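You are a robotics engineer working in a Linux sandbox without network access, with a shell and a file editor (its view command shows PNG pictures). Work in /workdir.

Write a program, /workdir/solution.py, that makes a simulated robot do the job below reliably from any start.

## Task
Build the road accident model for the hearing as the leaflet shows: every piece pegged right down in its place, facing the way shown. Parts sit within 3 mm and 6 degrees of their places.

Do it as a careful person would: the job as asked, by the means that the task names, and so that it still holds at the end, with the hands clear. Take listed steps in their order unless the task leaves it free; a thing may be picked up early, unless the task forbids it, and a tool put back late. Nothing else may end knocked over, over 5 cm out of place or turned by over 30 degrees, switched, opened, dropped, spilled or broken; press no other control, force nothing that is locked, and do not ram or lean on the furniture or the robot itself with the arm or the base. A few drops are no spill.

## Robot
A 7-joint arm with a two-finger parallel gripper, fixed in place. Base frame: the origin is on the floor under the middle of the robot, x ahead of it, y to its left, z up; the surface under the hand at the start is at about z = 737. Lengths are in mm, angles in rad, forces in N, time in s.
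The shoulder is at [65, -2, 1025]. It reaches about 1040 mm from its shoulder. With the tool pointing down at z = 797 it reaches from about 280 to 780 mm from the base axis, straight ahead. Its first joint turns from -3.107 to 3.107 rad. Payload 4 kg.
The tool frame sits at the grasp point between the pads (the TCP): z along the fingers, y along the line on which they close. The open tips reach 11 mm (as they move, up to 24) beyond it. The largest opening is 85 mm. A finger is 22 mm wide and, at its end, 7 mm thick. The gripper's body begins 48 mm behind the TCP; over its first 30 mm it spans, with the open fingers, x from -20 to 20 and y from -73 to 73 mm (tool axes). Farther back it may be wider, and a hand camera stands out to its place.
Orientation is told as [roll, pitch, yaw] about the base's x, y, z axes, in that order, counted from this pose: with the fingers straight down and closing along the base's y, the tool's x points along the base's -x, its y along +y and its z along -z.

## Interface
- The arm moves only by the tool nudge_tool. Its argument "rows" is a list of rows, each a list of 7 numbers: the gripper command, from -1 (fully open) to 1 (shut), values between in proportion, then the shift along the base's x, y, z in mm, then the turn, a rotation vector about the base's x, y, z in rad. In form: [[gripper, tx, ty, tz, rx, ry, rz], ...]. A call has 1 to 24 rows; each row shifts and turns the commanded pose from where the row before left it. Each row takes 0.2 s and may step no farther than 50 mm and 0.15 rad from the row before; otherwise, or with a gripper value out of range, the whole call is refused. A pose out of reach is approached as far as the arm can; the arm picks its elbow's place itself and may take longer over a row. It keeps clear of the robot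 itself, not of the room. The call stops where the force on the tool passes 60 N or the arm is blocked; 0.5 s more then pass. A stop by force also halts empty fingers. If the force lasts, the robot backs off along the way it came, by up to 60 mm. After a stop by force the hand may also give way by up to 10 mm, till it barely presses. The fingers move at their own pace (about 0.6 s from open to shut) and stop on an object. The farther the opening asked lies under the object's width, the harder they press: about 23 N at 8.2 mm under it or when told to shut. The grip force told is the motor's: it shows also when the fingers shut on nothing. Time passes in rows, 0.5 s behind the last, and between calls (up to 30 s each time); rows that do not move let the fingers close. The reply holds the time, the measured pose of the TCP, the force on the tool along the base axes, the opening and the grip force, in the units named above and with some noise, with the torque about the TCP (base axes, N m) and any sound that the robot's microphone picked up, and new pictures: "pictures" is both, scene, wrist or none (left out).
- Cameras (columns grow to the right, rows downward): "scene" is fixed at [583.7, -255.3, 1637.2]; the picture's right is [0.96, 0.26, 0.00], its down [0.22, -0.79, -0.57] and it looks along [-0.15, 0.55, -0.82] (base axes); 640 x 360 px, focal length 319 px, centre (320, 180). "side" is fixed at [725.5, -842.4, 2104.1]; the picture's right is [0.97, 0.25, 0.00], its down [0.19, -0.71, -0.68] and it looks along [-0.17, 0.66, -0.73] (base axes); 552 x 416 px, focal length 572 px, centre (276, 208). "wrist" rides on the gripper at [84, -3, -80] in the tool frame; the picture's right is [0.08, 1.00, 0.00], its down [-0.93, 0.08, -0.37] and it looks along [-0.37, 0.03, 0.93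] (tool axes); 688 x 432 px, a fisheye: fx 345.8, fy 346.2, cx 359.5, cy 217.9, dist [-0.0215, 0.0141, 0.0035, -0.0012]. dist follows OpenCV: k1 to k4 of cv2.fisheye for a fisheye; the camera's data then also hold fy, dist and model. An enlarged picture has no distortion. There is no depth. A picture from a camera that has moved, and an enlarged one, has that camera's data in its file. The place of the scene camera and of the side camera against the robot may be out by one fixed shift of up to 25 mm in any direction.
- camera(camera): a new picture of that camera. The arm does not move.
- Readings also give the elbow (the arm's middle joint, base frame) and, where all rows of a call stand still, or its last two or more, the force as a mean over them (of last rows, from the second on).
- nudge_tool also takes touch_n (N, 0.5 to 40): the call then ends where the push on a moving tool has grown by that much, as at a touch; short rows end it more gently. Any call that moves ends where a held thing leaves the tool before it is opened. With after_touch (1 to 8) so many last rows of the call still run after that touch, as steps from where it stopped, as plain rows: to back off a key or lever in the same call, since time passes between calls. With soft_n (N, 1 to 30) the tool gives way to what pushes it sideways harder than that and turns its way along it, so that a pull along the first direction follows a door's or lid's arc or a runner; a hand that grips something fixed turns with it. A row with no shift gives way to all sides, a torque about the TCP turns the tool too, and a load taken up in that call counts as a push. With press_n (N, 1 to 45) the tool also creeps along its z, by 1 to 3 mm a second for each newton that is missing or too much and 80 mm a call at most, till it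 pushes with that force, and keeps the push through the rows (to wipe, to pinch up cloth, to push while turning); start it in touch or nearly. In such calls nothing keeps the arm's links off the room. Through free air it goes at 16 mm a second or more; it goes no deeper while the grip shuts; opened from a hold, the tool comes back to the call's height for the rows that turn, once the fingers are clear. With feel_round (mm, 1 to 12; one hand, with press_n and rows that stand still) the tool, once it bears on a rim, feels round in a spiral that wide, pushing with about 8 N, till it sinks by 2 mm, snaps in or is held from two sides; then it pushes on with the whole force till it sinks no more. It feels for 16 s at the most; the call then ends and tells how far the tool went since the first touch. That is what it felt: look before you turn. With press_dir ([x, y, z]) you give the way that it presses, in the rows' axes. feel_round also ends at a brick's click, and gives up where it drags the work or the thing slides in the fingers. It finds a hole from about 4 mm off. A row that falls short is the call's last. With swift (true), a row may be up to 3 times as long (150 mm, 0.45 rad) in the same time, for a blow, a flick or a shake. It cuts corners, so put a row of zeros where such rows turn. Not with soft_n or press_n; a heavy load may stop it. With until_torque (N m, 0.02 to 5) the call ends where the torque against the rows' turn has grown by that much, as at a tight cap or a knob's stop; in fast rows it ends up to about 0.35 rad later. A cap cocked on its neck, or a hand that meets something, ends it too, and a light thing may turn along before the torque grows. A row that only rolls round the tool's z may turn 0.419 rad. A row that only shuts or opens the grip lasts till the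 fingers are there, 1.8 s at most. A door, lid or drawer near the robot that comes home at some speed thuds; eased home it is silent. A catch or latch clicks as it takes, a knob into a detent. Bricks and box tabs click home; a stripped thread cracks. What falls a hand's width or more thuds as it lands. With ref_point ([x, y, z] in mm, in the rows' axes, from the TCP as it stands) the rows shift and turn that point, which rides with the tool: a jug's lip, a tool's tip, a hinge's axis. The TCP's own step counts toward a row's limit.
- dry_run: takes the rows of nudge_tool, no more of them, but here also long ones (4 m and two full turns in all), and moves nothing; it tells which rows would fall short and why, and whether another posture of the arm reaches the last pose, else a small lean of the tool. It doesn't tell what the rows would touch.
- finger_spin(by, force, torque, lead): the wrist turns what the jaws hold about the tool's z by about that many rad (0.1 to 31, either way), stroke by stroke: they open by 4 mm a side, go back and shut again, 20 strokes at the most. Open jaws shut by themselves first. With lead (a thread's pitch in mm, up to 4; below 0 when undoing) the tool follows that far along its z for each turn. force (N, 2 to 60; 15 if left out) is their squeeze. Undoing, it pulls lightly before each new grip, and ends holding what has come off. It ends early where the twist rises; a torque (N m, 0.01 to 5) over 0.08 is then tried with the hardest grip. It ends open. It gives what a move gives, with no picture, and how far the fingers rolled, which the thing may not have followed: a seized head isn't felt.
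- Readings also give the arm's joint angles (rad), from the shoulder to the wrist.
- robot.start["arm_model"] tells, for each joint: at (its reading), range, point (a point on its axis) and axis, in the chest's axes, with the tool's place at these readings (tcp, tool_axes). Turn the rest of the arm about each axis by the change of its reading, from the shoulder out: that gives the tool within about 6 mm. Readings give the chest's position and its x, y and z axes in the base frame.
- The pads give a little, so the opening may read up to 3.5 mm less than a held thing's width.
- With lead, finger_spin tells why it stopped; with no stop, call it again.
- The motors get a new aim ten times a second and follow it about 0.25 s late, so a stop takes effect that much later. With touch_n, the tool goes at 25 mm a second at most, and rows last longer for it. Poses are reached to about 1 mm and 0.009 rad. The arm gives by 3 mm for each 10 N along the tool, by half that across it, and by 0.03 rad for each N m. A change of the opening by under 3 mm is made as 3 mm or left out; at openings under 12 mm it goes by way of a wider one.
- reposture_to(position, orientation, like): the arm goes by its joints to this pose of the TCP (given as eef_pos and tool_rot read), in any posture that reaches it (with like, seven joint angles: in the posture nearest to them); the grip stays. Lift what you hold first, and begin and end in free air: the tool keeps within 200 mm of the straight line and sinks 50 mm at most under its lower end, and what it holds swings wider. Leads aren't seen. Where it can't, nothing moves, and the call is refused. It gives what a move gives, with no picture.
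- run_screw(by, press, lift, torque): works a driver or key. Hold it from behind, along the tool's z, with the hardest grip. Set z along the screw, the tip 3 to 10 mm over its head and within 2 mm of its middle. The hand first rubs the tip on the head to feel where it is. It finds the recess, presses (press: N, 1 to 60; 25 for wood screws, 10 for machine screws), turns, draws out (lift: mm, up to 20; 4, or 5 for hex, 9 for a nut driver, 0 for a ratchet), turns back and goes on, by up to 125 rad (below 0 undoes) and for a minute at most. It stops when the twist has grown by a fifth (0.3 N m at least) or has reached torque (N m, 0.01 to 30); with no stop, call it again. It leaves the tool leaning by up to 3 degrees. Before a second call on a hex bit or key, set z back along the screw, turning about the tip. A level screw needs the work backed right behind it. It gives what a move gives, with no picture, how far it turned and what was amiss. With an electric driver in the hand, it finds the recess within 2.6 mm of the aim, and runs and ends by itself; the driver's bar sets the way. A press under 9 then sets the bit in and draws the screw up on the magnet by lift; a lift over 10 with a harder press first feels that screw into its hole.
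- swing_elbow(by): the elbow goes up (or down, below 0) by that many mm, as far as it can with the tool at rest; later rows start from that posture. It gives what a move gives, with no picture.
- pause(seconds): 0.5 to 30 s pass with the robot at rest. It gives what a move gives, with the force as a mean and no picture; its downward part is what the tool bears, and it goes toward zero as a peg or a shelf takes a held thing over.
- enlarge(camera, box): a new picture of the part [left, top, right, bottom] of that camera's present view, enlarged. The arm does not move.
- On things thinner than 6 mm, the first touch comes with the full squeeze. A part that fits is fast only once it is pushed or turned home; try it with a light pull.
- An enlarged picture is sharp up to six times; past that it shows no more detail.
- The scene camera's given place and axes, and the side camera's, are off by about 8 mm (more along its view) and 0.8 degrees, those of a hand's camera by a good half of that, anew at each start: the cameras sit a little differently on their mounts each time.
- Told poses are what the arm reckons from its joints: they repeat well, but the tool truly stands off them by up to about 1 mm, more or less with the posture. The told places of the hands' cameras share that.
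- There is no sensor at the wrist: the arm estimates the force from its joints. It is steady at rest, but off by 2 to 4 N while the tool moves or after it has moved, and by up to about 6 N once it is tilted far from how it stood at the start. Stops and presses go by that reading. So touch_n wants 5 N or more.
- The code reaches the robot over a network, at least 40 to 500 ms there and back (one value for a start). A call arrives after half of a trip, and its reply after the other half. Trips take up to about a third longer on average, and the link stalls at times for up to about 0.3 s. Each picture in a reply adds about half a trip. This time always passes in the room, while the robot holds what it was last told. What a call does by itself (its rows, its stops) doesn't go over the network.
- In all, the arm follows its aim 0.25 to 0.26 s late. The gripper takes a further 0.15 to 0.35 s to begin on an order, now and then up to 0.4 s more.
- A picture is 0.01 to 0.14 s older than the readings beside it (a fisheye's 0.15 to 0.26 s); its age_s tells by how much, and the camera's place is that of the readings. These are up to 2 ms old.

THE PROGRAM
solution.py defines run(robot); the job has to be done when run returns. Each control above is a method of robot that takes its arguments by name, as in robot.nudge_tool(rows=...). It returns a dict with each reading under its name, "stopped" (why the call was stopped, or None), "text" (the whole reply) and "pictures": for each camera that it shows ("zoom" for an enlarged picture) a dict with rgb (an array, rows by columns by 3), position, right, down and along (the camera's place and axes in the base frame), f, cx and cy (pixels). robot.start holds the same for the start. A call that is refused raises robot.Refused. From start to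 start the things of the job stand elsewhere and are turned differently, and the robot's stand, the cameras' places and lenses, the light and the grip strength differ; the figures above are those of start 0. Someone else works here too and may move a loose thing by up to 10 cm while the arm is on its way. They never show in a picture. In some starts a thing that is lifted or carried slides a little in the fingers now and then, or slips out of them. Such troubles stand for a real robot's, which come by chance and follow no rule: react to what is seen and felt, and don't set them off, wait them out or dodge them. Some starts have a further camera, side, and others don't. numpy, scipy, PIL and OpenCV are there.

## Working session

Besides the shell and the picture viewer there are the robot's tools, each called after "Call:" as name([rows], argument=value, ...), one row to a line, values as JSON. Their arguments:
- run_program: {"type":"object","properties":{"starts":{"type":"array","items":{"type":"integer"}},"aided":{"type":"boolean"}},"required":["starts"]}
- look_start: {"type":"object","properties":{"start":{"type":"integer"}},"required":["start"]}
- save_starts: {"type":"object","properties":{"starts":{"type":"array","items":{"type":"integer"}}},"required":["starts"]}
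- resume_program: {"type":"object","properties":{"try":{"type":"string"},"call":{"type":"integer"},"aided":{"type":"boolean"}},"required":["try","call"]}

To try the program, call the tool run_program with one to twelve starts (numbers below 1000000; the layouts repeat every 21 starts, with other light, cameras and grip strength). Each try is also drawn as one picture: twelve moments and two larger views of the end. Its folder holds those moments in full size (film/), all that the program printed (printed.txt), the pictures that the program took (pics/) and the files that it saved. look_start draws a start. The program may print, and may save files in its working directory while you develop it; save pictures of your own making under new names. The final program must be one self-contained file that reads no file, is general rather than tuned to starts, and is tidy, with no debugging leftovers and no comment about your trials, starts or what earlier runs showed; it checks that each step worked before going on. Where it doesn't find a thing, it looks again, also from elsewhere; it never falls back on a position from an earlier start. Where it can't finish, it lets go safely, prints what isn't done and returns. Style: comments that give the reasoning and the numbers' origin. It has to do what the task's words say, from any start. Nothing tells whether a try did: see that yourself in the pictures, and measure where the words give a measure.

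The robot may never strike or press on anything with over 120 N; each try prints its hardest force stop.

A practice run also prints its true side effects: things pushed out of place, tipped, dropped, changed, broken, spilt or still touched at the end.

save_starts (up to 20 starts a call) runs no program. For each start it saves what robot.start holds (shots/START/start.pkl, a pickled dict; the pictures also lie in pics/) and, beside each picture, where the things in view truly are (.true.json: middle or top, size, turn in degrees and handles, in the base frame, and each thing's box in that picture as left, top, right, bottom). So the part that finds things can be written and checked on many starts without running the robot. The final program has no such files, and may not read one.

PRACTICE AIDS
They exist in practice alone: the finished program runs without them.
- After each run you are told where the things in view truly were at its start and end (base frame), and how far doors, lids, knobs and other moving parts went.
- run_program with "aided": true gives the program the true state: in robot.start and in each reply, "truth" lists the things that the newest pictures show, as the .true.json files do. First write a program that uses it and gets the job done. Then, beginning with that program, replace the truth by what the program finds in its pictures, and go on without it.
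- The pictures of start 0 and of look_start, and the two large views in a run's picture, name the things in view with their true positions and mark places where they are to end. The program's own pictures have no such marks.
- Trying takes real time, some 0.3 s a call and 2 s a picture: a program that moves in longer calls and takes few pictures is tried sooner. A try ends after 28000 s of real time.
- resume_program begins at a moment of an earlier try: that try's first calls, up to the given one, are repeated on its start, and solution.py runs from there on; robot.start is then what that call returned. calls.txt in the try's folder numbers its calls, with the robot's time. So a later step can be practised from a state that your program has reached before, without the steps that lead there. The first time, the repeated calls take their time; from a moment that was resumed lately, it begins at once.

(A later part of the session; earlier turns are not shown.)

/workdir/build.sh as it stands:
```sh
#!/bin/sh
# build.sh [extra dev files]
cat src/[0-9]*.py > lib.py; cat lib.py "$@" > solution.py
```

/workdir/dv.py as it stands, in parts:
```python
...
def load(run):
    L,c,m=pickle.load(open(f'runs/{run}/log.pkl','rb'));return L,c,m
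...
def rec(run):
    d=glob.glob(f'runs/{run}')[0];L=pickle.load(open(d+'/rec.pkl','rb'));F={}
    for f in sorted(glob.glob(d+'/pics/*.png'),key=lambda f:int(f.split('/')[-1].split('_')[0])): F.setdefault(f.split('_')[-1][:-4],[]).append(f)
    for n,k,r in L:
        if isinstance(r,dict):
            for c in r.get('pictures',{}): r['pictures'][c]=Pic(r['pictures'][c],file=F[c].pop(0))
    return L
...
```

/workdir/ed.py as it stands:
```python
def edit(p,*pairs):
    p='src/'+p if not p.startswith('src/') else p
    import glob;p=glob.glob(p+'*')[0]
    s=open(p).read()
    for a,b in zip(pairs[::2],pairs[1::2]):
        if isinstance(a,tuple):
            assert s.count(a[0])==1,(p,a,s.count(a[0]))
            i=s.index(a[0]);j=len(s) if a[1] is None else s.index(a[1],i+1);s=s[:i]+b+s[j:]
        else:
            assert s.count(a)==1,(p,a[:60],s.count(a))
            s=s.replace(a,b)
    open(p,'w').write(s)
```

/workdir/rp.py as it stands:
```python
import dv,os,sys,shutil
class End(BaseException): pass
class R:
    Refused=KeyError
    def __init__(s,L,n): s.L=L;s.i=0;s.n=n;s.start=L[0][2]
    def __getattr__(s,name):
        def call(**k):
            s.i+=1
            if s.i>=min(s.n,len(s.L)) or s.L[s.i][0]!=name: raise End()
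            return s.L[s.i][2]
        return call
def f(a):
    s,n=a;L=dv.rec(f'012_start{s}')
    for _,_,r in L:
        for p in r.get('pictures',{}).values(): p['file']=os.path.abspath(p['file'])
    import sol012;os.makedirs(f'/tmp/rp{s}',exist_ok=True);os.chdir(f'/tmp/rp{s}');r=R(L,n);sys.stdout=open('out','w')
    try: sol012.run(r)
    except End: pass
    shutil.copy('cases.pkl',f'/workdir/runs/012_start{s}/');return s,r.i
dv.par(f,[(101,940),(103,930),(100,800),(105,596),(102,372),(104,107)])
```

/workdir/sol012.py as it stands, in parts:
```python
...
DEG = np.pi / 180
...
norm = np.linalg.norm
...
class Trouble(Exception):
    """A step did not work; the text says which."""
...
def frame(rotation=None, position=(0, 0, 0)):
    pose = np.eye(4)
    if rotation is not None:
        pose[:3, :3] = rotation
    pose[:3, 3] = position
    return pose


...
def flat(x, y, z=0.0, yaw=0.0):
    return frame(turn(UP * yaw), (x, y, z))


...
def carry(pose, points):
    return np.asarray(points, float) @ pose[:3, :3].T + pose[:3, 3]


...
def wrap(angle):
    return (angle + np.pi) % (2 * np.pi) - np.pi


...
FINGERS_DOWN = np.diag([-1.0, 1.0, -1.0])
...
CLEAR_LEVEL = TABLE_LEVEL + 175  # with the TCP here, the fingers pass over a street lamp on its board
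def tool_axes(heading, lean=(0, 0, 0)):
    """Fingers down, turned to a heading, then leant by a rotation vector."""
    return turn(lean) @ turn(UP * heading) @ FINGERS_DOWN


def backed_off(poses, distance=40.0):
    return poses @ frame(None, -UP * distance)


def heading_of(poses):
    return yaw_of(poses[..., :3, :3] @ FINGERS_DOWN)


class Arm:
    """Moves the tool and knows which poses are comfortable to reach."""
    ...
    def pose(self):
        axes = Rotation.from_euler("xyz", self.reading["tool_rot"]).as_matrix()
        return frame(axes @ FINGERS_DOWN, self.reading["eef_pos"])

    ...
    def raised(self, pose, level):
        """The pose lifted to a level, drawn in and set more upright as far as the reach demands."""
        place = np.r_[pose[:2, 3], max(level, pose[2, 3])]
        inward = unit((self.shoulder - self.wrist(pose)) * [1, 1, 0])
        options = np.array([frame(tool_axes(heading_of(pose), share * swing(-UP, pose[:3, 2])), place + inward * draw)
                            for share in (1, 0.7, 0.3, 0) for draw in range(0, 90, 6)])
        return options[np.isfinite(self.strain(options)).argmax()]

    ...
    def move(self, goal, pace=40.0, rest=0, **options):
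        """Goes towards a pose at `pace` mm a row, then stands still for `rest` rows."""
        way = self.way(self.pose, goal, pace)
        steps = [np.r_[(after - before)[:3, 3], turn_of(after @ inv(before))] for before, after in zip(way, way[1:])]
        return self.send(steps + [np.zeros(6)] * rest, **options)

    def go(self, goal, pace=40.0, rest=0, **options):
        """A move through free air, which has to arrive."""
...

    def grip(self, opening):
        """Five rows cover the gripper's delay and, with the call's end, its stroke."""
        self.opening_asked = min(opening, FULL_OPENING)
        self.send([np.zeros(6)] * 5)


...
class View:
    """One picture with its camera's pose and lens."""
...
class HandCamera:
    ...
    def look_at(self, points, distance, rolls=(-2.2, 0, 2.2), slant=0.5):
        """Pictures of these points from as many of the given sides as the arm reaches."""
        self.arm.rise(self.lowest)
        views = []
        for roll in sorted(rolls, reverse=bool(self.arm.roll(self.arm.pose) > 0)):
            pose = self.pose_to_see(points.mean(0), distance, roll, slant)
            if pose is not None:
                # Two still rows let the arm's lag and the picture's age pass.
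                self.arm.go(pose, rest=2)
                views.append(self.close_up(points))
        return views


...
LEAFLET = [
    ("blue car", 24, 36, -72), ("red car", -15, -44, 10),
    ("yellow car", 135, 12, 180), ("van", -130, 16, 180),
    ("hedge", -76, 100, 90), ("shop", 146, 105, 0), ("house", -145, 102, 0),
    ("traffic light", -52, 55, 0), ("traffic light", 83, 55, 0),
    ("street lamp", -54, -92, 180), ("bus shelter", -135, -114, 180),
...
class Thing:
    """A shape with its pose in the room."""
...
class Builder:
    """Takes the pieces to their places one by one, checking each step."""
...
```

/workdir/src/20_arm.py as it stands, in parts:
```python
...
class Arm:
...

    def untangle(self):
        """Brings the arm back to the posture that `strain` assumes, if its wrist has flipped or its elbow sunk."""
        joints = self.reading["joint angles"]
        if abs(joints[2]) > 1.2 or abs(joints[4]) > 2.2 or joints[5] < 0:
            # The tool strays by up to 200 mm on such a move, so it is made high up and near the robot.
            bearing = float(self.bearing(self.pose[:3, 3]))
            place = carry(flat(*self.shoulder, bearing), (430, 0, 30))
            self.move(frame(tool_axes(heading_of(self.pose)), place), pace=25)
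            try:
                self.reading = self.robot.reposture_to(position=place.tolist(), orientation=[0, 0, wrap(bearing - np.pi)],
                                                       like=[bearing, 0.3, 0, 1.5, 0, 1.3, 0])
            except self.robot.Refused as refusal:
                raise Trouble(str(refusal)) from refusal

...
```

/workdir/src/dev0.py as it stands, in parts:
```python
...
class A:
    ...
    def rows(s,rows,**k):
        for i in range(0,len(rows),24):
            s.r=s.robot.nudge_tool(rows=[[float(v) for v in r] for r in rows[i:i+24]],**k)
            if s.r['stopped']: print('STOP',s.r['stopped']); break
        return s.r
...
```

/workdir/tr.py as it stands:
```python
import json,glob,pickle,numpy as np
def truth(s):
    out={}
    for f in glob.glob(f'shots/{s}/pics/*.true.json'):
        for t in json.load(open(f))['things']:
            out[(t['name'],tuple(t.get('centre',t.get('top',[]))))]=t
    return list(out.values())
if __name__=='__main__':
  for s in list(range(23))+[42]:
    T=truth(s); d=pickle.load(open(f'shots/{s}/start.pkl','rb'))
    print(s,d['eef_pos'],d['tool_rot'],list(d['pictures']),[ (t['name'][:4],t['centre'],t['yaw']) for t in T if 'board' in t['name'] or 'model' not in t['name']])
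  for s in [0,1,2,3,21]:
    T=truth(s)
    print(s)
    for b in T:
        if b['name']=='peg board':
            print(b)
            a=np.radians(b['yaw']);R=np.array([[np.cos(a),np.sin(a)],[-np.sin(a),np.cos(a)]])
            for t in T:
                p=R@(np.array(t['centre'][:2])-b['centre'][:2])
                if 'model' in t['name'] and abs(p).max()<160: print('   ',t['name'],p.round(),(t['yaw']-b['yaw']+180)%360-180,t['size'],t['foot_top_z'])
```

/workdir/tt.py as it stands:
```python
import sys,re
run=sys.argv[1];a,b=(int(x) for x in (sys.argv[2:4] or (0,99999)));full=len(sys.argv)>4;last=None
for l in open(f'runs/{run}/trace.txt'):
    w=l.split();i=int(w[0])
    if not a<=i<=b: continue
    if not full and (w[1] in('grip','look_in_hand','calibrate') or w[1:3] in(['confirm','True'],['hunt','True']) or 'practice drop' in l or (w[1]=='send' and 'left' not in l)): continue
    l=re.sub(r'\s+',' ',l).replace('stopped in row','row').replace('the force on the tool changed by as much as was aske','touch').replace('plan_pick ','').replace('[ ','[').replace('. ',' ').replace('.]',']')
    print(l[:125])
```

```bash
cd /workdir && cat rp.txt; ps aux | grep rp.py | head; cat /tmp/rp10*/out | head; ls runs | tr '\n' ' '; cat t6.py; cat t10.py; cat t12.py
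```

```text
agent     4962  0.0  0.0   4320  2668 ?        S    03:56   0:00 grep rp.py
003_start6 004_start3 005_start0 005_start1 005_start1007 005_start2 005_start4 005_start5 006_start3 007_start3 008_start6 009_start0 009_start1 009_start10 009_start11 009_start12 009_start13 009_start14 009_start15 009_start2 009_start7 009_start8 009_start9 010_start14 011_start19 011_start2 011_start6 011_start9 012_start100 012_start101 012_start102 012_start103 012_start104 012_start105 from dv import *
import types
from tr import truth
def world(s):
    r=types.SimpleNamespace(start=pickle.load(open(f'shots/{s}/start.pkl','rb')));B=Builder(r);W=B.workplace;T=truth(s)
    for t in T:
        if t['name']=='junction board': W.level=t['centre'][2]+9;W.board.pose=flat(*t['centre'][:2],W.level,t['yaw']*DEG)
    for t in T:
        n=t['name'].replace('model ','');p=flat(*t['centre'][:2],W.level,t['yaw']*DEG)@flat(0,{'shop':3.5,'street lamp':9}.get(n,0))
        if n=='peg board': W.peg_boards.append(Thing(W.peg_board_shape,p))
        for q in W.pieces:
            if q.name==n and q.pose is None: q.pose=p;break
    for side in (-1,1):
        own=[p for p in W.known() if side*carry(inv(W.board.pose),p.middle)[0]>0];two=[p.pose for p in own if len(p.kind.pegs)==2];one=[p.pose[:3,3] for p in own if len(p.kind.pegs)==1]
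        if two and one and not any(side*carry(inv(W.board.pose),b.middle)[0]>0 for b in W.peg_boards):
            P=frame(two[0][:3,:3],np.mean(two,0)[:3,3]);W.peg_boards.append(Thing(W.peg_board_shape,P@flat(np.sign(carry(inv(P),one[0])[0])*28,0)))
    return B,W
lean=lambda P: np.arccos(min(1,-P[2,2]))/DEG
def settle(W,p,pose):
    pts=carry(pose,p.shape.marks);R=Relief(W.board.middle,W.level-18,[W.board,*W.peg_boards]);return shifted(pose,-UP*R.clearance([pose],p.shape.marks,0)[0])
def solve(W,p,dice=None):
    out='';p.rests_tried=[]
    for i in range(8):
        if dice is not None and p.pose[2,2]<.99: p.pose=shifted(nudged(p.pose@frame(None,p.shape.middle),np.r_[0,0,0,dice.normal(0,.012,3)])@frame(None,-p.shape.middle),dice.normal(0,.5,3))
        P=Planner(W,p);k=P.plan_pick()
        if k is None:
            try: a,b=P.plan_shove()
            except Trouble as e: return out+'FAIL'
            d=(b-a)[:3,3];p.pose=settle(W,p,shifted(p.pose,d-7*unit(d)));out+=f'shove{norm(d)-7:.0f}+';continue
        hand,held,w,o,stop=k
        sk=norm(turn_of(inv(p.pose)@hand@held))/DEG
        out+=f'w{w:.0f}'+'t'*int(o-w<10)+f':{lean(hand):.0f}'+(f'/sk{sk:.0f}' if sk>1 else '')+(f'>{lean(stop.release@inv(held)):.0f}' if p.pose[2,2]<.99 or not stop.pegged else '')+('' if stop.pegged else f'L{stop.cost-3:.1f}');p.pose=stop.rest;p.rests_tried.append(stop.rest)
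        if p.sits_at(W.board.pose@p.place): return out
        out+='+'
    return out+'LOOP'
def f(s):
    B,W=world(s);out=f'{s}:';t0=time.time()
    for p in W.pieces:
        if p.pose is None: out+=' ?';continue
        r=solve(W,p);p.pose=W.board.pose@p.place
        if '+' in r or 'sk' in r or 't' in r or 'F' in r or p.name in('shop','house','bus shelter'): out+=f' {p.name[:3]} '+r
    return out+f' t{time.time()-t0:.0f}'
if __name__=='__main__': par(f,[int(a) for a in sys.argv[1:]] or range(21))
from t6 import *
def scenario(n):
    dice=np.random.default_rng(n);s=n%21;B,W=world(s)
    while True:
        k=dice.integers(13);p=W.pieces[k]
        if p.pose is not None: break
    for q in W.pieces[:k]: q.pose=W.board.pose@q.place
    a,b=p.pose,W.board.pose@p.place;t=np.clip(dice.uniform(-.3,1.3),0,1);r=dice.integers(len(p.kind.rests));rest=p.kind.rests[r]
    gap=lambda P: min(min(q.shape.gap(carry(inv(q.pose)@P,p.shape.marks[::2])).min(),p.shape.gap(carry(inv(P)@q.pose,q.shape.marks[::2])).min()) for q in W.known(p))
    sg=22
    while True:
        xy=(a+(b-a)*t)[:2,3]+dice.normal(0,sg,2);yaw=yaw_of(a)+wrap(yaw_of(b)-yaw_of(a))*t+dice.normal(0,.35 if len(p.kind.pegs)==2 else 3);sg+=.3
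        P=settle(W,p,flat(*xy,0,yaw)@rest)
        if gap(P)>0.3: break
    p.pose=P;return B,W,p,dice,f'{n} {p.name} {rest[2,:3].round(1)} {carry(inv(W.board.pose),p.middle).round()} gap {gap(P):.0f}: '
def g(n):
    B,W,p,dice,d=scenario(n);t0=time.time();return d+solve(W,p,dice)+f' t{time.time()-t0:.0f}'
if __name__=='__main__': par(g,eval(sys.argv[1]))
def show(ns):
    ims=[]
    for n in ns:
        B,W,p,dice,d=scenario(n);print(d+solve(W,p,dice));R=Relief(p.middle,W.level-18,[W.board,*W.peg_boards,*W.known(p)]);O=Relief(p.middle,0,[p])
        im=np.repeat(((R.maps[0]-W.level+30)*2)[...,None],3,2);im[O.maps[0]>0]=(255,0,0);ims.append(im[330:470,330:470][::-1])
    sheet(ims,4,280,labels=ns)
from dv import *
# how the held piece truly changes between the pads (truth has 1 mm steps)
for d in sorted(glob.glob('runs/01[12]_*')):
    L=pickle.load(open(d+'/rec.pkl','rb'));out=[];n=0
    def tool(i):
        while L[i][0]!='nudge_tool': i-=1
        return frame(Rotation.from_euler('xyz',L[i][2]['tool_rot']).as_matrix()@FINGERS_DOWN,L[i][2]['eef_pos'])
    def true(i,T): return min([t for t in L[i][2]['truth'] if 'model' in t['name']],key=lambda t:norm(t['centre']-carry(T,(0,0,25))),default=None)
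    for l in open(d+'/trace.txt'):
        w=l.split();i=int(w[0])
        if w[1]=='confirm': j=i
        if w[1]=='grip' and i-j<4: T0=tool(i);t0=true(j,T0);n+=1;prev=None if t0 is None else carry(inv(T0),t0['centre']);pt=0
        if w[1]=='look_in_hand' and prev is not None:
            T=tool(i);t=true(i,T)
            if t is None or t['name']!=t0['name']: continue
            c=carry(inv(T),t['centre']);dt=0 if t0.get('tilt',0)>2 else abs(t.get('tilt',0)-np.arccos(min(1,(T@inv(T0))[2,2]))/DEG)
            if (norm(c-prev)>2.8 or abs(dt-pt)>2.5) and 'touch_n' not in L[i-1][1] or L[i-1][1].get('touch_n')==15 and (norm(c-prev)>2.8 or abs(dt-pt)>2.5): out.append(f"{i}{t['name'].replace('model ','')[:4]}{(c-prev).round().astype(int).tolist()}{dt-pt:.0f}")
            prev=c;pt=dt
    print(d[5:],n,*out)
```

View /workdir/start0/pics/000_side.png

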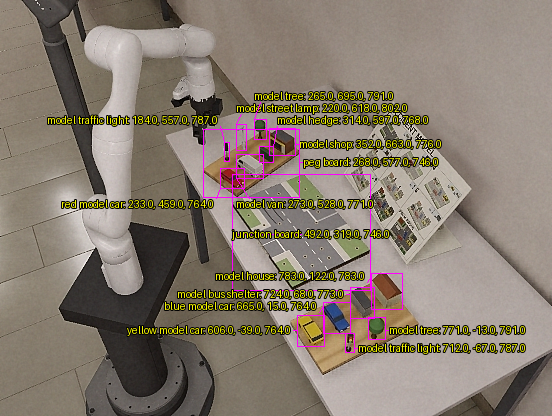

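```bash
cd /workdir && ls runs/012_start100 runs/012_start100/film | head -40; ls runs/012_start100/pics | tail -5; tail -3 runs/012_start100/calls.txt; cat runs/012_start100/printed.txt | tail; python - <<'E'
import pickle
L=pickle.load(open('runs/012_start100/rec.pkl','rb'))
for t in L[-1][2]['truth']: print(t)
E
```

```text
runs/012_start100:
calls.txt
film
film.png
pics
printed.txt
rec.pkl
solution.py
trace.txt

runs/012_start100/film:
00_0s.png
01_54s.png
02_114s.png
03_180s.png
04_280s.png
05_442s.png
06_614s.png
07_899s.png
08_1067s.png
09_1319s.png
10_1542s.png
11_1767s.png
853_zoom.png
855_zoom.json
855_zoom.png
856_scene.json
856_scene.png
794 1763.1 s nudge_tool
795 1763.1 s enlarge
796 1767.4 s camera
hedge: practice drop
shop: practice drop
traffic light: practice drop
street lamp: practice drop
street lamp: it is not between the pads
street lamp: it is not between the pads
bus shelter: practice drop
tree: practice drop
The model is built.
cpu 335 calls 797
{'name': 'junction board', 'centre': [566.0, 325.0, 749.0], 'size': [380.0, 270.0, 18.0], 'yaw': -55.0, 'tilt': 0, 'foot_top_z': [740.0, 758.0]}
{'name': 'blue model car', 'centre': [609.0, 325.0, 767.0], 'size': [84.0, 35.0, 39.0], 'yaw': -128.0, 'tilt': 0, 'foot_top_z': [748.0, 787.0]}
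{'name': 'model van', 'centre': [505.0, 441.0, 774.0], 'size': [98.0, 39.0, 53.0], 'yaw': 125.0, 'tilt': 0, 'foot_top_z': [748.0, 801.0]}
{'name': 'model hedge', 'centre': [605.0, 444.0, 771.0], 'size': [60.0, 16.0, 46.0], 'yaw': -145.0, 'tilt': 0, 'foot_top_z': [748.0, 794.0]}
{'name': 'model shop', 'centre': [732.0, 262.0, 779.0], 'size': [76.0, 51.0, 62.0], 'yaw': -55.0, 'tilt': 0, 'foot_top_z': [748.0, 810.0]}
{'name': 'model traffic light', 'centre': [581.0, 399.0, 790.0], 'size': [16.0, 16.0, 85.0], 'yaw': -56.0, 'tilt': 0, 'foot_top_z': [748.0, 833.0]}
{'name': 'model street lamp', 'centre': [467.0, 322.0, 805.0], 'size': [16.0, 34.0, 115.0], 'yaw': 123.0, 'tilt': 0, 'foot_top_z': [748.0, 863.0]}
{'name': 'model tree', 'centre': [567.0, 122.0, 794.0], 'size': [40.0, 40.0, 92.0], 'yaw': 54.0, 'tilt': 0, 'foot_top_z': [748.0, 840.0]}
{'name': 'yellow model car', 'centre': [652.0, 221.0, 767.0], 'size': [84.0, 35.0, 39.0], 'yaw': 125.0, 'tilt': 0, 'foot_top_z': [748.0, 787.0]}
{'name': 'red model car', 'centre': [521.0, 312.0, 767.0], 'size': [84.0, 35.0, 39.0], 'yaw': -45.0, 'tilt': 0, 'foot_top_z': [748.0, 787.0]}
{'name': 'model bus shelter', 'centre': [395.0, 371.0, 776.0], 'size': [66.0, 28.0, 57.0], 'yaw': 124.0, 'tilt': 0, 'foot_top_z': [748.0, 805.0]}
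{'name': 'model house', 'centre': [567.0, 502.0, 786.0], 'size': [74.0, 50.0, 76.0], 'yaw': -55.0, 'tilt': 0, 'foot_top_z': [748.0, 824.0]}
{'name': 'model traffic light', 'centre': [658.0, 288.0, 790.0], 'size': [16.0, 16.0, 85.0], 'yaw': -53.0, 'tilt': 0, 'foot_top_z': [748.0, 833.0]}
{'name': 'model tree', 'centre': [533.0, 171.0, 794.0], 'size': [40.0, 40.0, 92.0], 'yaw': 94.0, 'tilt': 0, 'foot_top_z': [748.0, 840.0]}
{'name': 'leaflet', 'centre': [748.0, 591.0, 872.0], 'size': [420.0, 193.0, 265.0], 'yaw': -49.0, 'tilt': 0, 'foot_top_z': [740.0, 1005.0]}
{'name': 'peg board', 'centre': [735.0, 55.0, 749.0], 'size': [170.0, 300.0, 18.0], 'yaw': -55.0, 'tilt': 0, 'foot_top_z': [740.0, 758.0]}
```

```bash
cd /workdir && cat > chk.py <<'E'
from dv import *
# end state of aided runs against the leaflet (truth has 1 mm / 1 degree steps)
def check(T):
    b=[t for t in T if t['name']=='junction board'][0];top=b['foot_top_z'][1];bad=[];rows=[]
    for name,x,y,f in LEAFLET:
        c=[t for t in T if t['name'].replace('model ','')==name]
        G=flat(*b['centre'][:2],0,b['yaw']*DEG)@flat(x,y,0,f*DEG)@flat(0,-{'shop':3.5,'street lamp':9}.get(name,0))
        if not c: bad.append(name+' unseen');continue
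        t=min(c,key=lambda t:norm(t['centre'][:2]-G[:2,3]));d=norm(t['centre'][:2]-G[:2,3]);per={'tree':1e-6,'hedge':180}.get(name,360)
        a=(t['yaw']-b['yaw']-f+per/2)%per-per/2;z=t['foot_top_z'][0]-top+10;rows.append((d,abs(a),abs(z),t['tilt']))
        if d>3.2 or abs(a)>3 or abs(z)>1 or t['tilt']>2: bad.append(f"{name} d{d:.1f} a{a:.0f} z{z:.0f} tilt{t['tilt']}")
    return ('OK ' if not bad else 'BAD '+'; '.join(bad)+' ')+str(np.max(rows,0).round(1))
if __name__=='__main__':
    for d in sorted(glob.glob(f'runs/{sys.argv[1]}*')):
        L=pickle.load(open(d+'/rec.pkl','rb'));T=[]
        for n,k,r in L[::-1][:14]:
            if isinstance(r,dict): T+=[t for t in r.get('truth',[]) if not any(u['name']==t['name'] and norm(np.subtract(u['centre'],t['centre']))<15 for u in T)]
        print(d[5:],check(T) if T else 'no truth',f"t{L[-1][2]['time_s']:.0f} n{len(L)}")
E
python chk.py 011; python chk.py 012_start100; cat rp.txt
```

```text
Traceback (most recent call last):
  File "/workdir/chk.py", line 18, in <module>
    print(d[5:],check(T) if T else 'no truth',f"t{L[-1][2]['time_s']:.0f} n{len(L)}")
                                                  ~~~~~~~~^^^^^^^^^^
KeyError: 'time_s'
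Traceback (most recent call last):
  File "/workdir/chk.py", line 18, in <module>
    print(d[5:],check(T) if T else 'no truth',f"t{L[-1][2]['time_s']:.0f} n{len(L)}")
                                                  ~~~~~~~~^^^^^^^^^^
KeyError: 'time_s'
```

```bash
cd /workdir && sed -i "s/t{L\[-1\]\[2\]\['time_s'\]:.0f} n/n/" chk.py; python chk.py 011; python chk.py 012_start100
python tt.py 012_start104 0 9999 f | head -30; python tt.py 012_start102 360 380 f
```

```text
011_start19 BAD red car d250.9 a-8 z-9 tilt175 [250.9   8.    9.  175. ] n393
011_start2 BAD traffic light d135.6 a-1 z0 tilt0 [135.6   1.    0.    0. ] n893
011_start6 OK [1.2 0.  0.  0. ] n415
011_start9 OK [1.4 0.  0.  0. ] n894
012_start100 OK [2. 2. 0. 0.] n797
13 calibrate True [490 363 769] yaw -46 up [-0 -0.01 1 ] 
29 survey ['[490 363 769] yaw -46 ', '[753 144 769] yaw -48 ', '[227 547 769] yaw -43 '] missing [] 
29 == blue car w34/46 lean 0>0 skew 0 to [24 36] 
31 confirm True 0.82 [636 78 769] yaw 132 u 
34 confirm True 0.79 [636 78 769] yaw 132 u 
36 grip 34.0 F[2.4 -1 -0.2] 
39 send row 10: the held thing left the tool; the commanded pose is z839.7 o0.0 [] 
39 !! peg_in row 10: the held thing left the tool; the commanded pose is now the measured one 
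40 grip 0.0 F[0.1 -2.1 -0.3] 
55 examine blue car 0.78 [589 232 778] yaw -179 up [-0 0.54 0.84] t57 
55 hunt True at [569 267 821] 
55 == blue car w34/46 lean 29>0 skew 4 to [24 36] 
57 confirm True 0.78 [589 233 778] yaw -179 
60 confirm True 0.83 [589 233 778] yaw -179 
62 grip 34.5 F[0.9 -1.5 0.8] 
66 look_in_hand 0.74/0.94 slid [-0.3 0 -1.4] -0.5 at [2.4 -1.2 28.6][0.4 -0.7 -0.1] 
68 look_in_hand 0.77/0.82 slid [0.1 0.2 0.3] 0.2 at [0.8 0.2 27 ][0.5 -0.1 0.4] 
70 look_in_hand 0.80/0.79 slid [0.1 0.1 -0 ] 0.1 at [0.5 -0.6 14.8][0.9 0.1 -0 ] 
72 send row 6: touch z808.2 o34.5 ['touch_n'] 
73 send row 3: it sank and bears again, or is held from two sides; z799.2 o34.0 ['press_n', 'feel_round', 'press_dir'] 
74 look_in_hand 0.84/0.77 slid [-0.2 -0 -0.6] 0.0 at [0.1 -0.2 -1 ][0.6 0 0.1] 
77 confirm True 0.81 [-0.7 -0.4 0.1][-0.1 0.1 0.2] 
77 == red car w34/46 lean 0>0 skew 0 to [-15 -44] 
80 confirm True 0.56 [165 440 769] yaw -43 u 
83 confirm True 0.73 [164 440 769] yaw -43 u 
85 grip 34.0 F[1.7 -0.6 -0.7] 
89 look_in_hand 0.62/0.91 slid [-0.7 -0.1 0.1] -0.0 at [-0.3 -0.3 57.4][0.7 -0.3 -0.1] 
91 look_in_hand 0.66/0.67 slid [0.3 -0 -0.2] 0.1 at [0.3 0.7 28.2][-0.2 -0.1 0.5] 
93 look_in_hand 0.66/0.59 slid [0.1 -0 -0.1] 0.0 at [0.8 -0.8 15.4][-0.2 -0.2 0.5] 
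95 send row 8: touch z797.4 o34.0 ['touch_n'] 
361 confirm True 0.85 [721 135 761] yaw 53 up 
363 grip 14.1 F[-0.1 0.2 2.3] 
366 DROP traffic light 
369 !! peg_in practice drop 
370 grip 0.0 F[1.2 0.2 1.6] 
380 !! hunt the arm fell short of its goal 
```

```bash
cd /workdir && python - <<'E'
import pickle
for run in ('102','104','105'):
    L=pickle.load(open(f'runs/012_start{run}/rec.pkl','rb'))
    for i,(n,k,r) in enumerate(L):
        j=r.get('joint angles') if isinstance(r,dict) else None
        if j and (abs(j[2])>1.2 or abs(j[4])>2.2 or j[5]<0): print(run,i,j,r['eef_pos'],r['tool_rot']);break
print(L[0][2]['arm_model'])
E
```

```text
102 103 [1.166, 0.707, 1.272, 1.466, -0.665, 1.459, -1.555] [489.6, 219.3, 992.6] [-0.002, 0.011, 1.477]
104 12 [1.215, 1.018, 1.232, 0.834, -0.799, 1.759, -1.878] [482.6, 422.5, 974.7] [-0.004, 0.152, 1.67]
105 286 [-0.045, 0.565, -0.326, 1.983, 0.148, -0.155, 0.126] [648.0, 168.5, 912.1] [0.005, 0.792, -2.697]
{'at': [-0.61523, 0.41382, -1.11492, 1.54235, 0.37612, 1.41983, 2.61834], 'range': [[-3.05433, 3.05433], [-2.19911, 2.19911], [-3.05433, 3.05433], [0.03491, 2.53073], [-3.05433, 3.05433], [-2.04204, 2.04204], [-3.05433, 3.05433]], 'point': [[60.0, 0.0, -128.4], [56.9, -4.4, 0.0], [122.3, -58.4, 192.6], [188.7, -101.9, 387.6], [364.5, 6.3, 358.4], [455.2, 58.8, 342.5], [455.2, 58.6, 175.0]], 'axis': [[0.0, 0.0, 1.0], [0.5771, 0.8167, 0.0], [-0.3283, 0.232, -0.9156], [-0.4174, 0.834, 0.361], [-0.8564, -0.4938, 0.1508], [-0.4999, 0.8661, -0.0024], [-0.0008, 0.0023, 1.0]], 'slides': [False, False, False, False, False, False, False], 'tcp': [455.3, 58.3, 33.0], 'tool_axes': [[-1.0, -0.0003, -0.0008], [-0.0003, 1.0, -0.0023], [0.0008, -0.0023, -1.0]]}
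```

```bash
cd /workdir && python - <<'E'
import pickle,glob,numpy as np
np.set_printoptions(suppress=True,precision=2,linewidth=170)
for d in sorted(glob.glob('runs/01[12]_*')):
    L=pickle.load(open(d+'/rec.pkl','rb'))
    J=np.array([[i]+r['joint angles'] for i,(n,k,r) in enumerate(L) if isinstance(r,dict) and r.get('joint angles')])
    f=np.nonzero((J[:,6]<0)|(abs(J[:,5])>2.2))[0];e=f[0] if len(f) else len(J)
    print(d[5:],int(J[e-1,0]),'min',J[:e,1:].min(0),'max',J[:e,1:].max(0))
    if len(f):
        for r in J[e-1:e+12:2]: print('    ',r)
E
```

```text
011_start19 390 min [-0.36  0.18 -1.09  0.26 -0.66  0.41 -2.48] max [1.53 1.33 0.75 2.04 0.76 1.9  2.47]
011_start2 890 min [ 0.06  0.35 -0.65  0.37 -1.19  0.48 -2.37] max [1.9  1.21 1.39 2.01 0.68 1.9  2.78]
011_start6 412 min [-0.08  0.28 -0.44  0.33 -0.96  0.65 -2.08] max [1.54 1.29 1.28 1.95 0.5  1.88 2.48]
011_start9 101 min [-0.21  0.33 -0.81  0.32 -0.62  0.07 -2.3 ] max [1.33 1.45 0.81 2.   0.56 1.8  2.46]
     [101.     0.43   0.65  -0.23   2.    -0.62   0.07  -0.59]
     [104.     0.42   0.75  -0.27   1.95  -0.61  -0.02  -0.58]
     [106.     0.48   0.67  -0.18   1.94  -0.62   0.09  -0.6 ]
     [109.     0.65   0.95  -0.2    0.49   0.16   1.72   0.67]
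     [112.     0.62   0.61  -0.49   1.24   0.5    1.31   1.76]
     [115.     0.65   0.66  -0.36   1.11   0.37   1.37   1.23]
     [117.     0.67   0.64  -0.37   1.01   0.36   1.48   1.25]
012_start100 285 min [ 0.23  0.51 -0.54  0.32 -1.09  0.83 -2.14] max [1.82 1.3  1.16 1.77 0.44 1.79 2.49]
     [285.     0.97   0.76   0.33   1.58  -0.99   1.13  -0.93]
     [288.    -0.03   0.59  -0.43   1.63  -0.74   0.09   1.07]
     [291.     0.69   0.63  -0.17   1.09   0.33   1.35   1.89]
     [295.     0.74   0.56   0.62   1.28  -0.56   1.35  -1.72]
     [298.    -0.25   1.13  -0.84   1.72  -0.39  -0.42   1.18]
     [302.    -0.17   1.06  -0.72   1.68  -0.52  -0.31   1.2 ]
     [305.    -0.18   1.1   -0.73   1.67  -0.49  -0.33   1.19]
012_start101 999 min [-0.18  0.19 -0.04  0.28 -1.44  0.73 -2.16] max [1.95 1.96 1.94 2.38 0.21 2.05 2.73]
     [999.     1.56   1.01   0.61   0.74  -0.43   1.38  -0.56]
     [1002.      1.24    1.17   -0.56    1.88    2.42    1.36   -2.62]
     [1005.      1.22    1.2    -0.54    1.77    2.45    1.27   -2.57]
     [1007.      1.19    1.02   -0.59    1.81    2.33    1.19   -2.46]
     [1010.      0.21    1.24   -0.74    0.74    0.69    1.84   -0.07]
     [1014.      0.18    1.23   -0.78    0.81    0.71    1.77   -0.09]
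     [1017.      0.18    1.25   -0.76    0.82    0.71    1.75   -0.1 ]
012_start102 321 min [ 0.29  0.49 -0.94  0.22 -0.84  0.82 -2.06] max [1.99 1.36 1.27 1.78 1.02 1.86 2.44]
     [321.     1.69   0.84  -0.29   1.46   0.95   1.33   0.79]
     [324.    -0.12   1.02  -0.82   1.81   2.62   0.22  -1.78]
     [328.    -0.13   1.06  -0.84   1.82   2.65   0.25  -1.76]
     [331.    -0.13   1.11  -0.85   1.82   2.66   0.28  -1.74]
     [334.    -0.17   0.77  -0.8    1.87   2.44   0.04  -1.73]
     [337.     0.49   1.06   0.44   0.62   2.55  -1.28  -2.37]
     [340.     0.51   1.16   0.44   0.73   2.48  -1.09  -2.29]
012_start103 917 min [-0.63  0.34 -1.89  0.26 -1.1   0.61 -2.56] max [1.72 1.62 1.65 1.91 1.4  1.93 2.53]
     [917.     0.56   0.59  -0.6    1.91   0.55   0.7   -0.81]
     [921.     1.87   0.62   1.02   2.42   0.94  -0.38  -1.41]
     [924.     1.85   0.71   1.02   2.43   0.87  -0.47  -1.38]
     [927.     0.78   0.24  -0.47   2.36  -1.64  -0.38   1.23]
     [930.     0.37   0.9   -1.22   1.48  -2.35  -1.43   2.47]
     [933.     0.41   1.42  -2.02   1.68  -1.78  -2.05   3.06]
     [935.     0.41   1.42  -2.02   1.68  -1.78  -2.05   3.06]
012_start104 1058 min [-0.19  0.16 -1.25  0.44 -1.07  0.27 -2.39] max [1.93 1.28 1.39 2.18 1.45 1.86 2.42]
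     [1058.      0.95    0.36    0.34    2.18    1.16    0.27    1.41]
     [1061.      1.35    0.92    1.07    2.22    1.03   -0.43    1.31]
     [1063.      1.35    0.86    1.05    2.22    1.09   -0.37    1.28]
     [1065.      1.06    0.77    0.28    2.03    0.07   -0.58   -0.27]
     [1069.      1.07    0.89    0.29    2.02    0.05   -0.68   -0.29]
     [1072.      1.06    0.93    0.28    2.02    0.04   -0.72   -0.29]
     [1075.      1.08    0.86    0.29    2.13    0.03   -0.76   -0.28]
012_start105 284 min [-0.61  0.34 -1.11  0.27 -0.51  0.72 -2.5 ] max [1.91 1.32 0.45 1.76 0.92 1.88 2.62]
     [284.     0.22   0.96  -0.15   0.72   0.14   1.55   0.21]
     [287.    -0.01   0.71  -0.27   2.02   0.15  -0.33   0.15]
     [290.     0.04   0.8   -0.24   1.94   0.14  -0.34   0.16]
     [292.    -0.01   0.62  -0.31   1.9    0.15  -0.13   0.13]
     [295.     1.29   1.29   0.27   0.56   0.38   1.6    1.11]
     [299.     1.3    1.62  -0.5    0.04   1.38   1.95   1.16]
     [301.     1.3    1.66  -0.44   0.02   1.35   1.93   1.15]
```

```bash
cd /workdir && python - <<'E'
import pickle,glob,numpy as np
np.set_printoptions(suppress=True,precision=2,linewidth=170)
for d in sorted(glob.glob('runs/01[12]_*')):
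    L=pickle.load(open(d+'/rec.pkl','rb'))
    J=np.array([[i]+r['joint angles']+[r['elbow'][2]] for i,(n,k,r) in enumerate(L) if isinstance(r,dict) and r.get('joint angles')])
    f=np.nonzero((J[:,6]<-.45)|(abs(J[:,5])>2.2))[0];e=f[0]-3 if len(f) else len(J)
    print(d[5:],np.percentile(J[:e,8],[0,1,5,25,50,100]).round(),J[J[:e,8].argmin(),0])
    if '101' in d:
        k=J[:e,8].argmin()
        for r in J[k-12:k+6]: print('    ',r,L[int(r[0])][2]['eef_pos'],L[int(r[0])][2]['tool_rot'])
E
```

```text
011_start19 [1125. 1146. 1182. 1244. 1302. 1439.] 199.0
011_start2 [1168. 1175. 1193. 1243. 1282. 1420.] 483.0
011_start6 [1135. 1144. 1178. 1234. 1274. 1429.] 91.0
011_start9 [1071. 1091. 1164. 1218. 1278. 1440.] 36.0
012_start100 [1086. 1092. 1111. 1227. 1265. 1411.] 595.0
012_start101 [ 859.  894. 1139. 1228. 1270. 1437.] 922.0
     [ 903.      0.39    1.05    1.27    0.58   -1.09    1.67    0.28 1227.  ] [761.1, 82.5, 1003.9] [0.004, 0.185, -3.042]
     [ 905.      0.48    1.07    1.19    0.51   -0.84    1.69    2.34 1221.9 ] [742.7, 115.4, 996.8] [-0.002, -0.217, -0.837]
     [ 907.      0.87    0.99    1.22    1.16   -0.79    1.34    2.62 1250.  ] [657.7, 175.7, 929.5] [-0.005, -0.221, -0.667]
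     [ 909.      0.56    1.18    1.34    0.6    -1.13    1.88    0.32 1181.  ] [672.3, 177.7, 931.0] [-0.002, -0.113, -2.871]
     [ 911.      0.67    1.13    1.48    1.11   -1.35    1.71   -1.5  1200.1 ] [674.0, 156.2, 929.3] [0.0, -0.22, 1.217]
     [ 913.      0.64    1.17    1.4     0.81   -1.18    1.8    -0.26 1184.  ] [667.8, 180.5, 919.9] [0.003, -0.068, 2.716]
     [ 915.      0.26    1.21    1.16    0.58   -1.41    1.92   -0.47 1168.9 ] [699.3, 137.2, 911.9] [-0.236, -0.37, 2.536]
     [ 916.      0.31    1.29    1.16    0.71   -1.41    1.81   -0.35 1137.  ] [698.5, 136.5, 838.1] [-0.236, -0.37, 2.534]
     [ 918.      0.37    1.33    1.16    0.79   -1.44    1.76   -0.31 1120.9 ] [691.4, 154.3, 802.4] [-0.236, -0.37, 2.534]
     [ 919.      0.36    1.32    1.16    0.79   -1.44    1.76   -0.31 1120.9 ] [691.5, 154.1, 802.8] [-0.236, -0.37, 2.534]
     [ 920.      0.36    1.31    1.16    0.79   -1.42    1.77   -0.32 1130.  ] [690.8, 153.6, 816.6] [-0.236, -0.37, 2.534]
     [ 921.      0.35    1.25    1.19    0.73   -1.42    1.84   -0.38 1153.1 ] [691.1, 154.1, 865.9] [-0.236, -0.37, 2.534]
     [922.     1.76   1.96   1.87   1.78  -0.85   1.21  -1.04 859.1 ] [471.0, 173.5, 865.6] [0.004, 1.259, 2.215]
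     [924.     1.77   1.95   1.83   1.78  -0.84   1.2   -1.07 862.  ] [468.1, 172.8, 855.4] [0.026, 1.251, 2.227]
     [926.     1.79   1.93   1.75   1.78  -0.81   1.15  -1.11 872.9 ] [467.5, 172.1, 842.3] [0.045, 1.246, 2.253]
     [928.     1.78   1.93   1.75   1.77  -0.81   1.15  -1.12 873.1 ] [469.0, 173.1, 842.4] [0.047, 1.246, 2.255]
     [929.     1.79   1.91   1.68   1.77  -0.78   1.11  -1.18 877.8 ] [468.8, 172.4, 827.1] [0.047, 1.246, 2.253]
     [931.     1.79   1.91   1.68   1.77  -0.78   1.11  -1.18 879.1 ] [468.8, 172.4, 827.1] [0.047, 1.246, 2.253]
012_start102 [1117. 1121. 1146. 1250. 1300. 1397.] 302.0
012_start103 [1011. 1088. 1142. 1206. 1258. 1422.] 707.0
012_start104 [1141. 1165. 1236. 1277. 1312. 1440.] 1046.0
012_start105 [ 991.  993. 1010. 1234. 1294. 1421.] 301.0
```

```bash
cd /workdir && python - <<'E'
from ed import edit
edit('20_',('    def untangle(self):','    def grip(self'),'''    def travel(self, goal, pace=40.0):
        """A long move high above the table; two still rows let the arm's lag and a picture's age pass.

        The arm picks its elbow's place itself and may let it sink, so a low elbow is raised afterwards."""
        self.go(goal, pace, rest=2)
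        if self.reading["elbow"][2] < self.shoulder[2] + 80 and abs(self.reading["joint angles"][2]) > 0.5:
            self.reading = self.robot.swing_elbow(by=300)
            self.go(goal, pace, rest=2)

    def untangle(self):
        """Brings the arm back to the posture that `strain` assumes, if its wrist has flipped over."""
        joints = self.reading["joint angles"]
        if abs(joints[4]) > 2.2 or joints[5] < 0:
            # The tool strays by up to 200 mm on such a move, so it is made high up and near the robot.
            bearing = float(self.bearing(self.pose[:3, 3]))
            place = carry(flat(*self.shoulder, bearing), (430, 0, 30))
            self.move(frame(tool_axes(heading_of(self.pose)), place), pace=25)
            self.reading = self.robot.reposture_to(position=place.tolist(), orientation=[0, 0, wrap(bearing - np.pi)],
                                                   like=[bearing, 0.3, 0, 1.5, 0, 1.3, 0])

''')
edit('30_','''                # Two still rows let the arm's lag and the picture's age pass.
                self.arm.go(pose, rest=2)
''','''                self.arm.travel(pose)
''')
E
cat > src/dev4.py <<'E'


def run(robot):
    np.set_printoptions(suppress=True,precision=2)
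    a=Arm(robot)
    def P(p,r): return frame(Rotation.from_euler('xyz',r).as_matrix()@FINGERS_DOWN,p)
    def show(t): print(t,a.reading['joint angles'],a.reading['eef_pos'],a.reading['elbow'][2],a.reading['time_s'],(a.reading['stopped'] or '')[:60])
    a.move(P([483,422,975],[0,.15,1.67]));show('a')
    a.move(P([742.7, 115.4, 996.8],[0,-.217,-.837]));show('a')
    a.move(P([674.0, 156.2, 969.3], [0.0, -0.22, 1.217]));show('a')
    a.move(P([471.0, 173.5, 965.6], [0.004, 1.259, 2.215]));show('steep')
    a.reading=robot.swing_elbow(by=300);show('swung')
    a.reading=robot.swing_elbow(by=300);show('swung');print(a.reading['text'][:200])
    a.move(P([648.0, 168.5, 952.1], [0.005, 0.95, -2.697]));show('out')
    a.move(P([560.0, 140, 952.1], [0.005, 1.15, -2.697]));show('out')
    a.move(P([300, 700, 952.1], [0.005, 0, -1.697]));show('away')
    a.untangle();show('untangled')
    a.move(P([300, 700, 952.1], [0.005, 0, -1.697]));show('away')
    a.move(P([500.0, 120, 952.1], [0.005, 1.15, -2.897]));show('out')
    a.untangle();show('untangled')
E
./build.sh src/dev4.py; cat rp.txt
```

```text
(no output)
```

Call:
run_program(starts=[105], aided=true)

```text
start 105: the program ran to its end; ended at 58 s after 16 calls; force stops 0; side effects: none; picture: runs/013_start105/film.png
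truly, at the start (base frame, mm): junction board middle [492.0, 319.0, 753.0], turned -46.0 degrees; blue model car middle [665.0, 15.0, 772.0], turned -47.0 degrees; model van middle [273.0, 528.0, 779.0], turned 150.0 degrees; model hedge middle [314.0, 597.0, 775.0], turned 150.0 degrees; model shop middle [352.0, 663.0, 783.0], turned -30.0 degrees; model traffic light middle [184.0, 557.0, 795.0], turned -166.0 degrees; model street lamp middle [220.0, 618.0, 810.0], turned -28.0 degrees; model tree middle [265.0, 695.0, 798.0], turned -60.0 degrees; yellow model car middle [606.0, -39.0, 772.0], turned 132.0 degrees; red model car middle [233.0, 459.0, 772.0], turned -31.0 degrees; model bus shelter middle [724.0, 68.0, 781.0], turned 132.0 degrees; model house middle [783.0, 122.0, 790.0], turned 132.0 degrees; model traffic light middle [712.0, -67.0, 795.0], turned 17.0 degrees; model tree middle [771.0, -13.0, 798.0], turned -162.0 degrees; peg board middle [715.0, 19.0, 753.0], turned -48.0 degrees
truly, at the end (base frame, mm): junction board middle [492.0, 319.0, 753.0], turned -46.0 degrees; blue model car middle [665.0, 15.0, 772.0], turned -47.0 degrees; model van middle [273.0, 528.0, 779.0], turned 150.0 degrees; model hedge middle [314.0, 597.0, 775.0], turned 150.0 degrees; model shop middle [352.0, 663.0, 783.0], turned -30.0 degrees; model traffic light middle [184.0, 557.0, 795.0], turned -166.0 degrees; model street lamp middle [220.0, 618.0, 810.0], turned -28.0 degrees; model tree middle [265.0, 695.0, 798.0], turned -60.0 degrees; yellow model car middle [606.0, -39.0, 772.0], turned 132.0 degrees; red model car middle [233.0, 459.0, 772.0], turned -31.0 degrees; model bus shelter middle [724.0, 68.0, 781.0], turned 132.0 degrees; model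 house middle [783.0, 122.0, 790.0], turned 132.0 degrees; model traffic light middle [712.0, -67.0, 795.0], turned 17.0 degrees; model tree middle [771.0, -13.0, 798.0], turned -162.0 degrees; peg board middle [715.0, 19.0, 753.0], turned -48.0 degrees
a [0.873, 0.841, 0.093, 0.806, 0.044, 1.592, -2.283] [483.4, 422.5, 974.5] 1305.0 8.6 
a [0.133, 0.995, -0.531, 0.51, 0.642, 1.614, 1.943] [740.5, 114.1, 995.7] 1257.0 15.9 
a [0.159, 0.759, 0.005, 0.998, -0.202, 1.279, -2.033] [675.4, 157.4, 970.2] 1330.1 24.2 
steep [1.267, 0.805, 0.337, 1.777, 0.932, 1.346, -2.489] [471.1, 173.7, 964.6] 1315.1 28.6 
swung [1.129, 0.789, 0.127, 1.768, 1.018, 1.456, -2.564] [471.5, 173.6, 964.8] 1321.1 30.1 
swung [1.131, 0.789, 0.129, 1.768, 1.018, 1.456, -2.564] [471.4, 173.7, 964.6] 1321.1 31.2 
time_s: 31.2
eef_pos: [471.4, 173.7, 964.6]
tool_rot: [0.005, 1.259, 2.217]
contact_force: [0.4, 1.6, 1.2]
moment: [-0.14, 0.24, -0.23]
opening: 85.1
finger_force: 0.1
joint angles: [1.131, 0.789, 0.1
out [-0.374, 0.63, -0.777, 2.061, 2.744, 0.374, -2.34] [649.1, 169.5, 952.2] 1366.9 36.2 
out [-0.604, 0.784, -0.972, 2.484, 3.068, 0.951, -2.436] [560.3, 139.1, 952.2] 1327.0 37.6 
away [1.213, 1.243, -0.822, 0.049, 0.867, 1.812, 0.15] [317.1, 665.1, 951.9] 1165.0 43.2 
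untangled [1.213, 1.243, -0.822, 0.049, 0.867, 1.812, 0.15] [317.1, 665.1, 951.9] 1165.0 43.2 
away [1.225, 1.251, -0.819, 0.023, 0.869, 1.822, 0.159] [315.0, 666.0, 951.7] 1162.0 44.2 
out [-0.086, 0.572, -1.087, 2.531, 2.215, 1.136, -2.316] [473.0, 203.1, 952.4] 1381.2 49.2 
untangled [0.445, 0.298, -0.014, 1.475, 0.007, 1.372, 0.0] [446.2, 189.6, 1054.3] 1426.8 57.8
```

```bash
cd /workdir && python - <<'E'
from ed import edit
edit('20_','''            self.reading = self.robot.reposture_to(position=place.tolist(), orientation=[0, 0, wrap(bearing - np.pi)],
                                                   like=[bearing, 0.3, 0, 1.5, 0, 1.3, 0])
''','''            try:
                self.reading = self.robot.reposture_to(
                    position=place.tolist(), orientation=[0, 0, wrap(bearing - np.pi)],
                    like=[bearing, 0.3, 0, 1.5, 0, 1.3, 0])
            except self.robot.Refused as refusal:
                raise Trouble(str(refusal)) from refusal
''')
edit('90_','arm.go(arm.raised(backed_off(piece.pose @ grasp), CLEAR_LEVEL))','arm.travel(arm.raised(backed_off(piece.pose @ grasp), CLEAR_LEVEL))',
 'self.arm.go(self.arm.raised(start, CLEAR_LEVEL))','self.arm.travel(self.arm.raised(start, CLEAR_LEVEL))',
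 'arm.go(arm.raised(goal, level), pace=30, rest=2)','arm.travel(arm.raised(goal, level), pace=30)')
E
sleep 420; cat rp.txt
```

```text
(no output)
```

```bash
cd /workdir && cat > cs.py <<'E'
from dv import *
import types
class Cases:
    def __init__(s,run):
        s.run=run;s.L=rec(run);s.C,s.V=pickle.load(open(f'runs/{run}/cases.pkl','rb'))
        s.B=Builder(types.SimpleNamespace(start=s.L[0][2],Refused=KeyError));s.W=s.B.workplace
    def view(s,i):
        v=View(s.L[i][2]['pictures']['zoom']);v.__dict__.update(s.V[i]);return v
    def views(s,c):
        ix=[i for i in s.V if c['i0']<i<=c['i']] or [max(i for i in s.V if i<=c['i'])]
        return [s.view(i) for i in ix]
    def set(s,c):
        W=s.W;W.board.pose=c['board'];W.level=c['level'];W.peg_boards=[Thing(W.peg_board_shape,p) for p in c['trays']]
        for p,q in zip(W.pieces,c['poses']): p.pose=q;p.placed=False
        return W.pieces[c['k']]
    def truth(s,c,p,near):
        for i in range(c['i'],c['i']-8,-1):
            T=[t for t in s.L[i][2].get('truth',[]) if t['name'].replace('model ','')==p.name]
            if T and s.L[i][0]=='enlarge':
                t=min(T,key=lambda t:norm(t['centre']-near))
                if norm(t['centre']-near)<60 or i<=c['i0']+2: return t
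            if i<=c['i0']: break
def runs(pat='0*'): return [d.split('/')[1] for d in sorted(glob.glob(f'runs/{pat}/cases.pkl'))]
E
sleep 300; cat rp.txt; ls runs/*/cases.pkl; tail -n 3 /tmp/rp10*/out
```

```text
(101, 940)
(103, 930)
runs/012_start101/cases.pkl
runs/012_start103/cases.pkl
==> /tmp/rp100/out <==

==> /tmp/rp101/out <==
street lamp: the fingers cannot get at it
tree: practice drop
cpu 804 calls 940

==> /tmp/rp103/out <==
street lamp: practice drop
street lamp: the fingers cannot get at it
cpu 661 calls 930

==> /tmp/rp105/out <==
```

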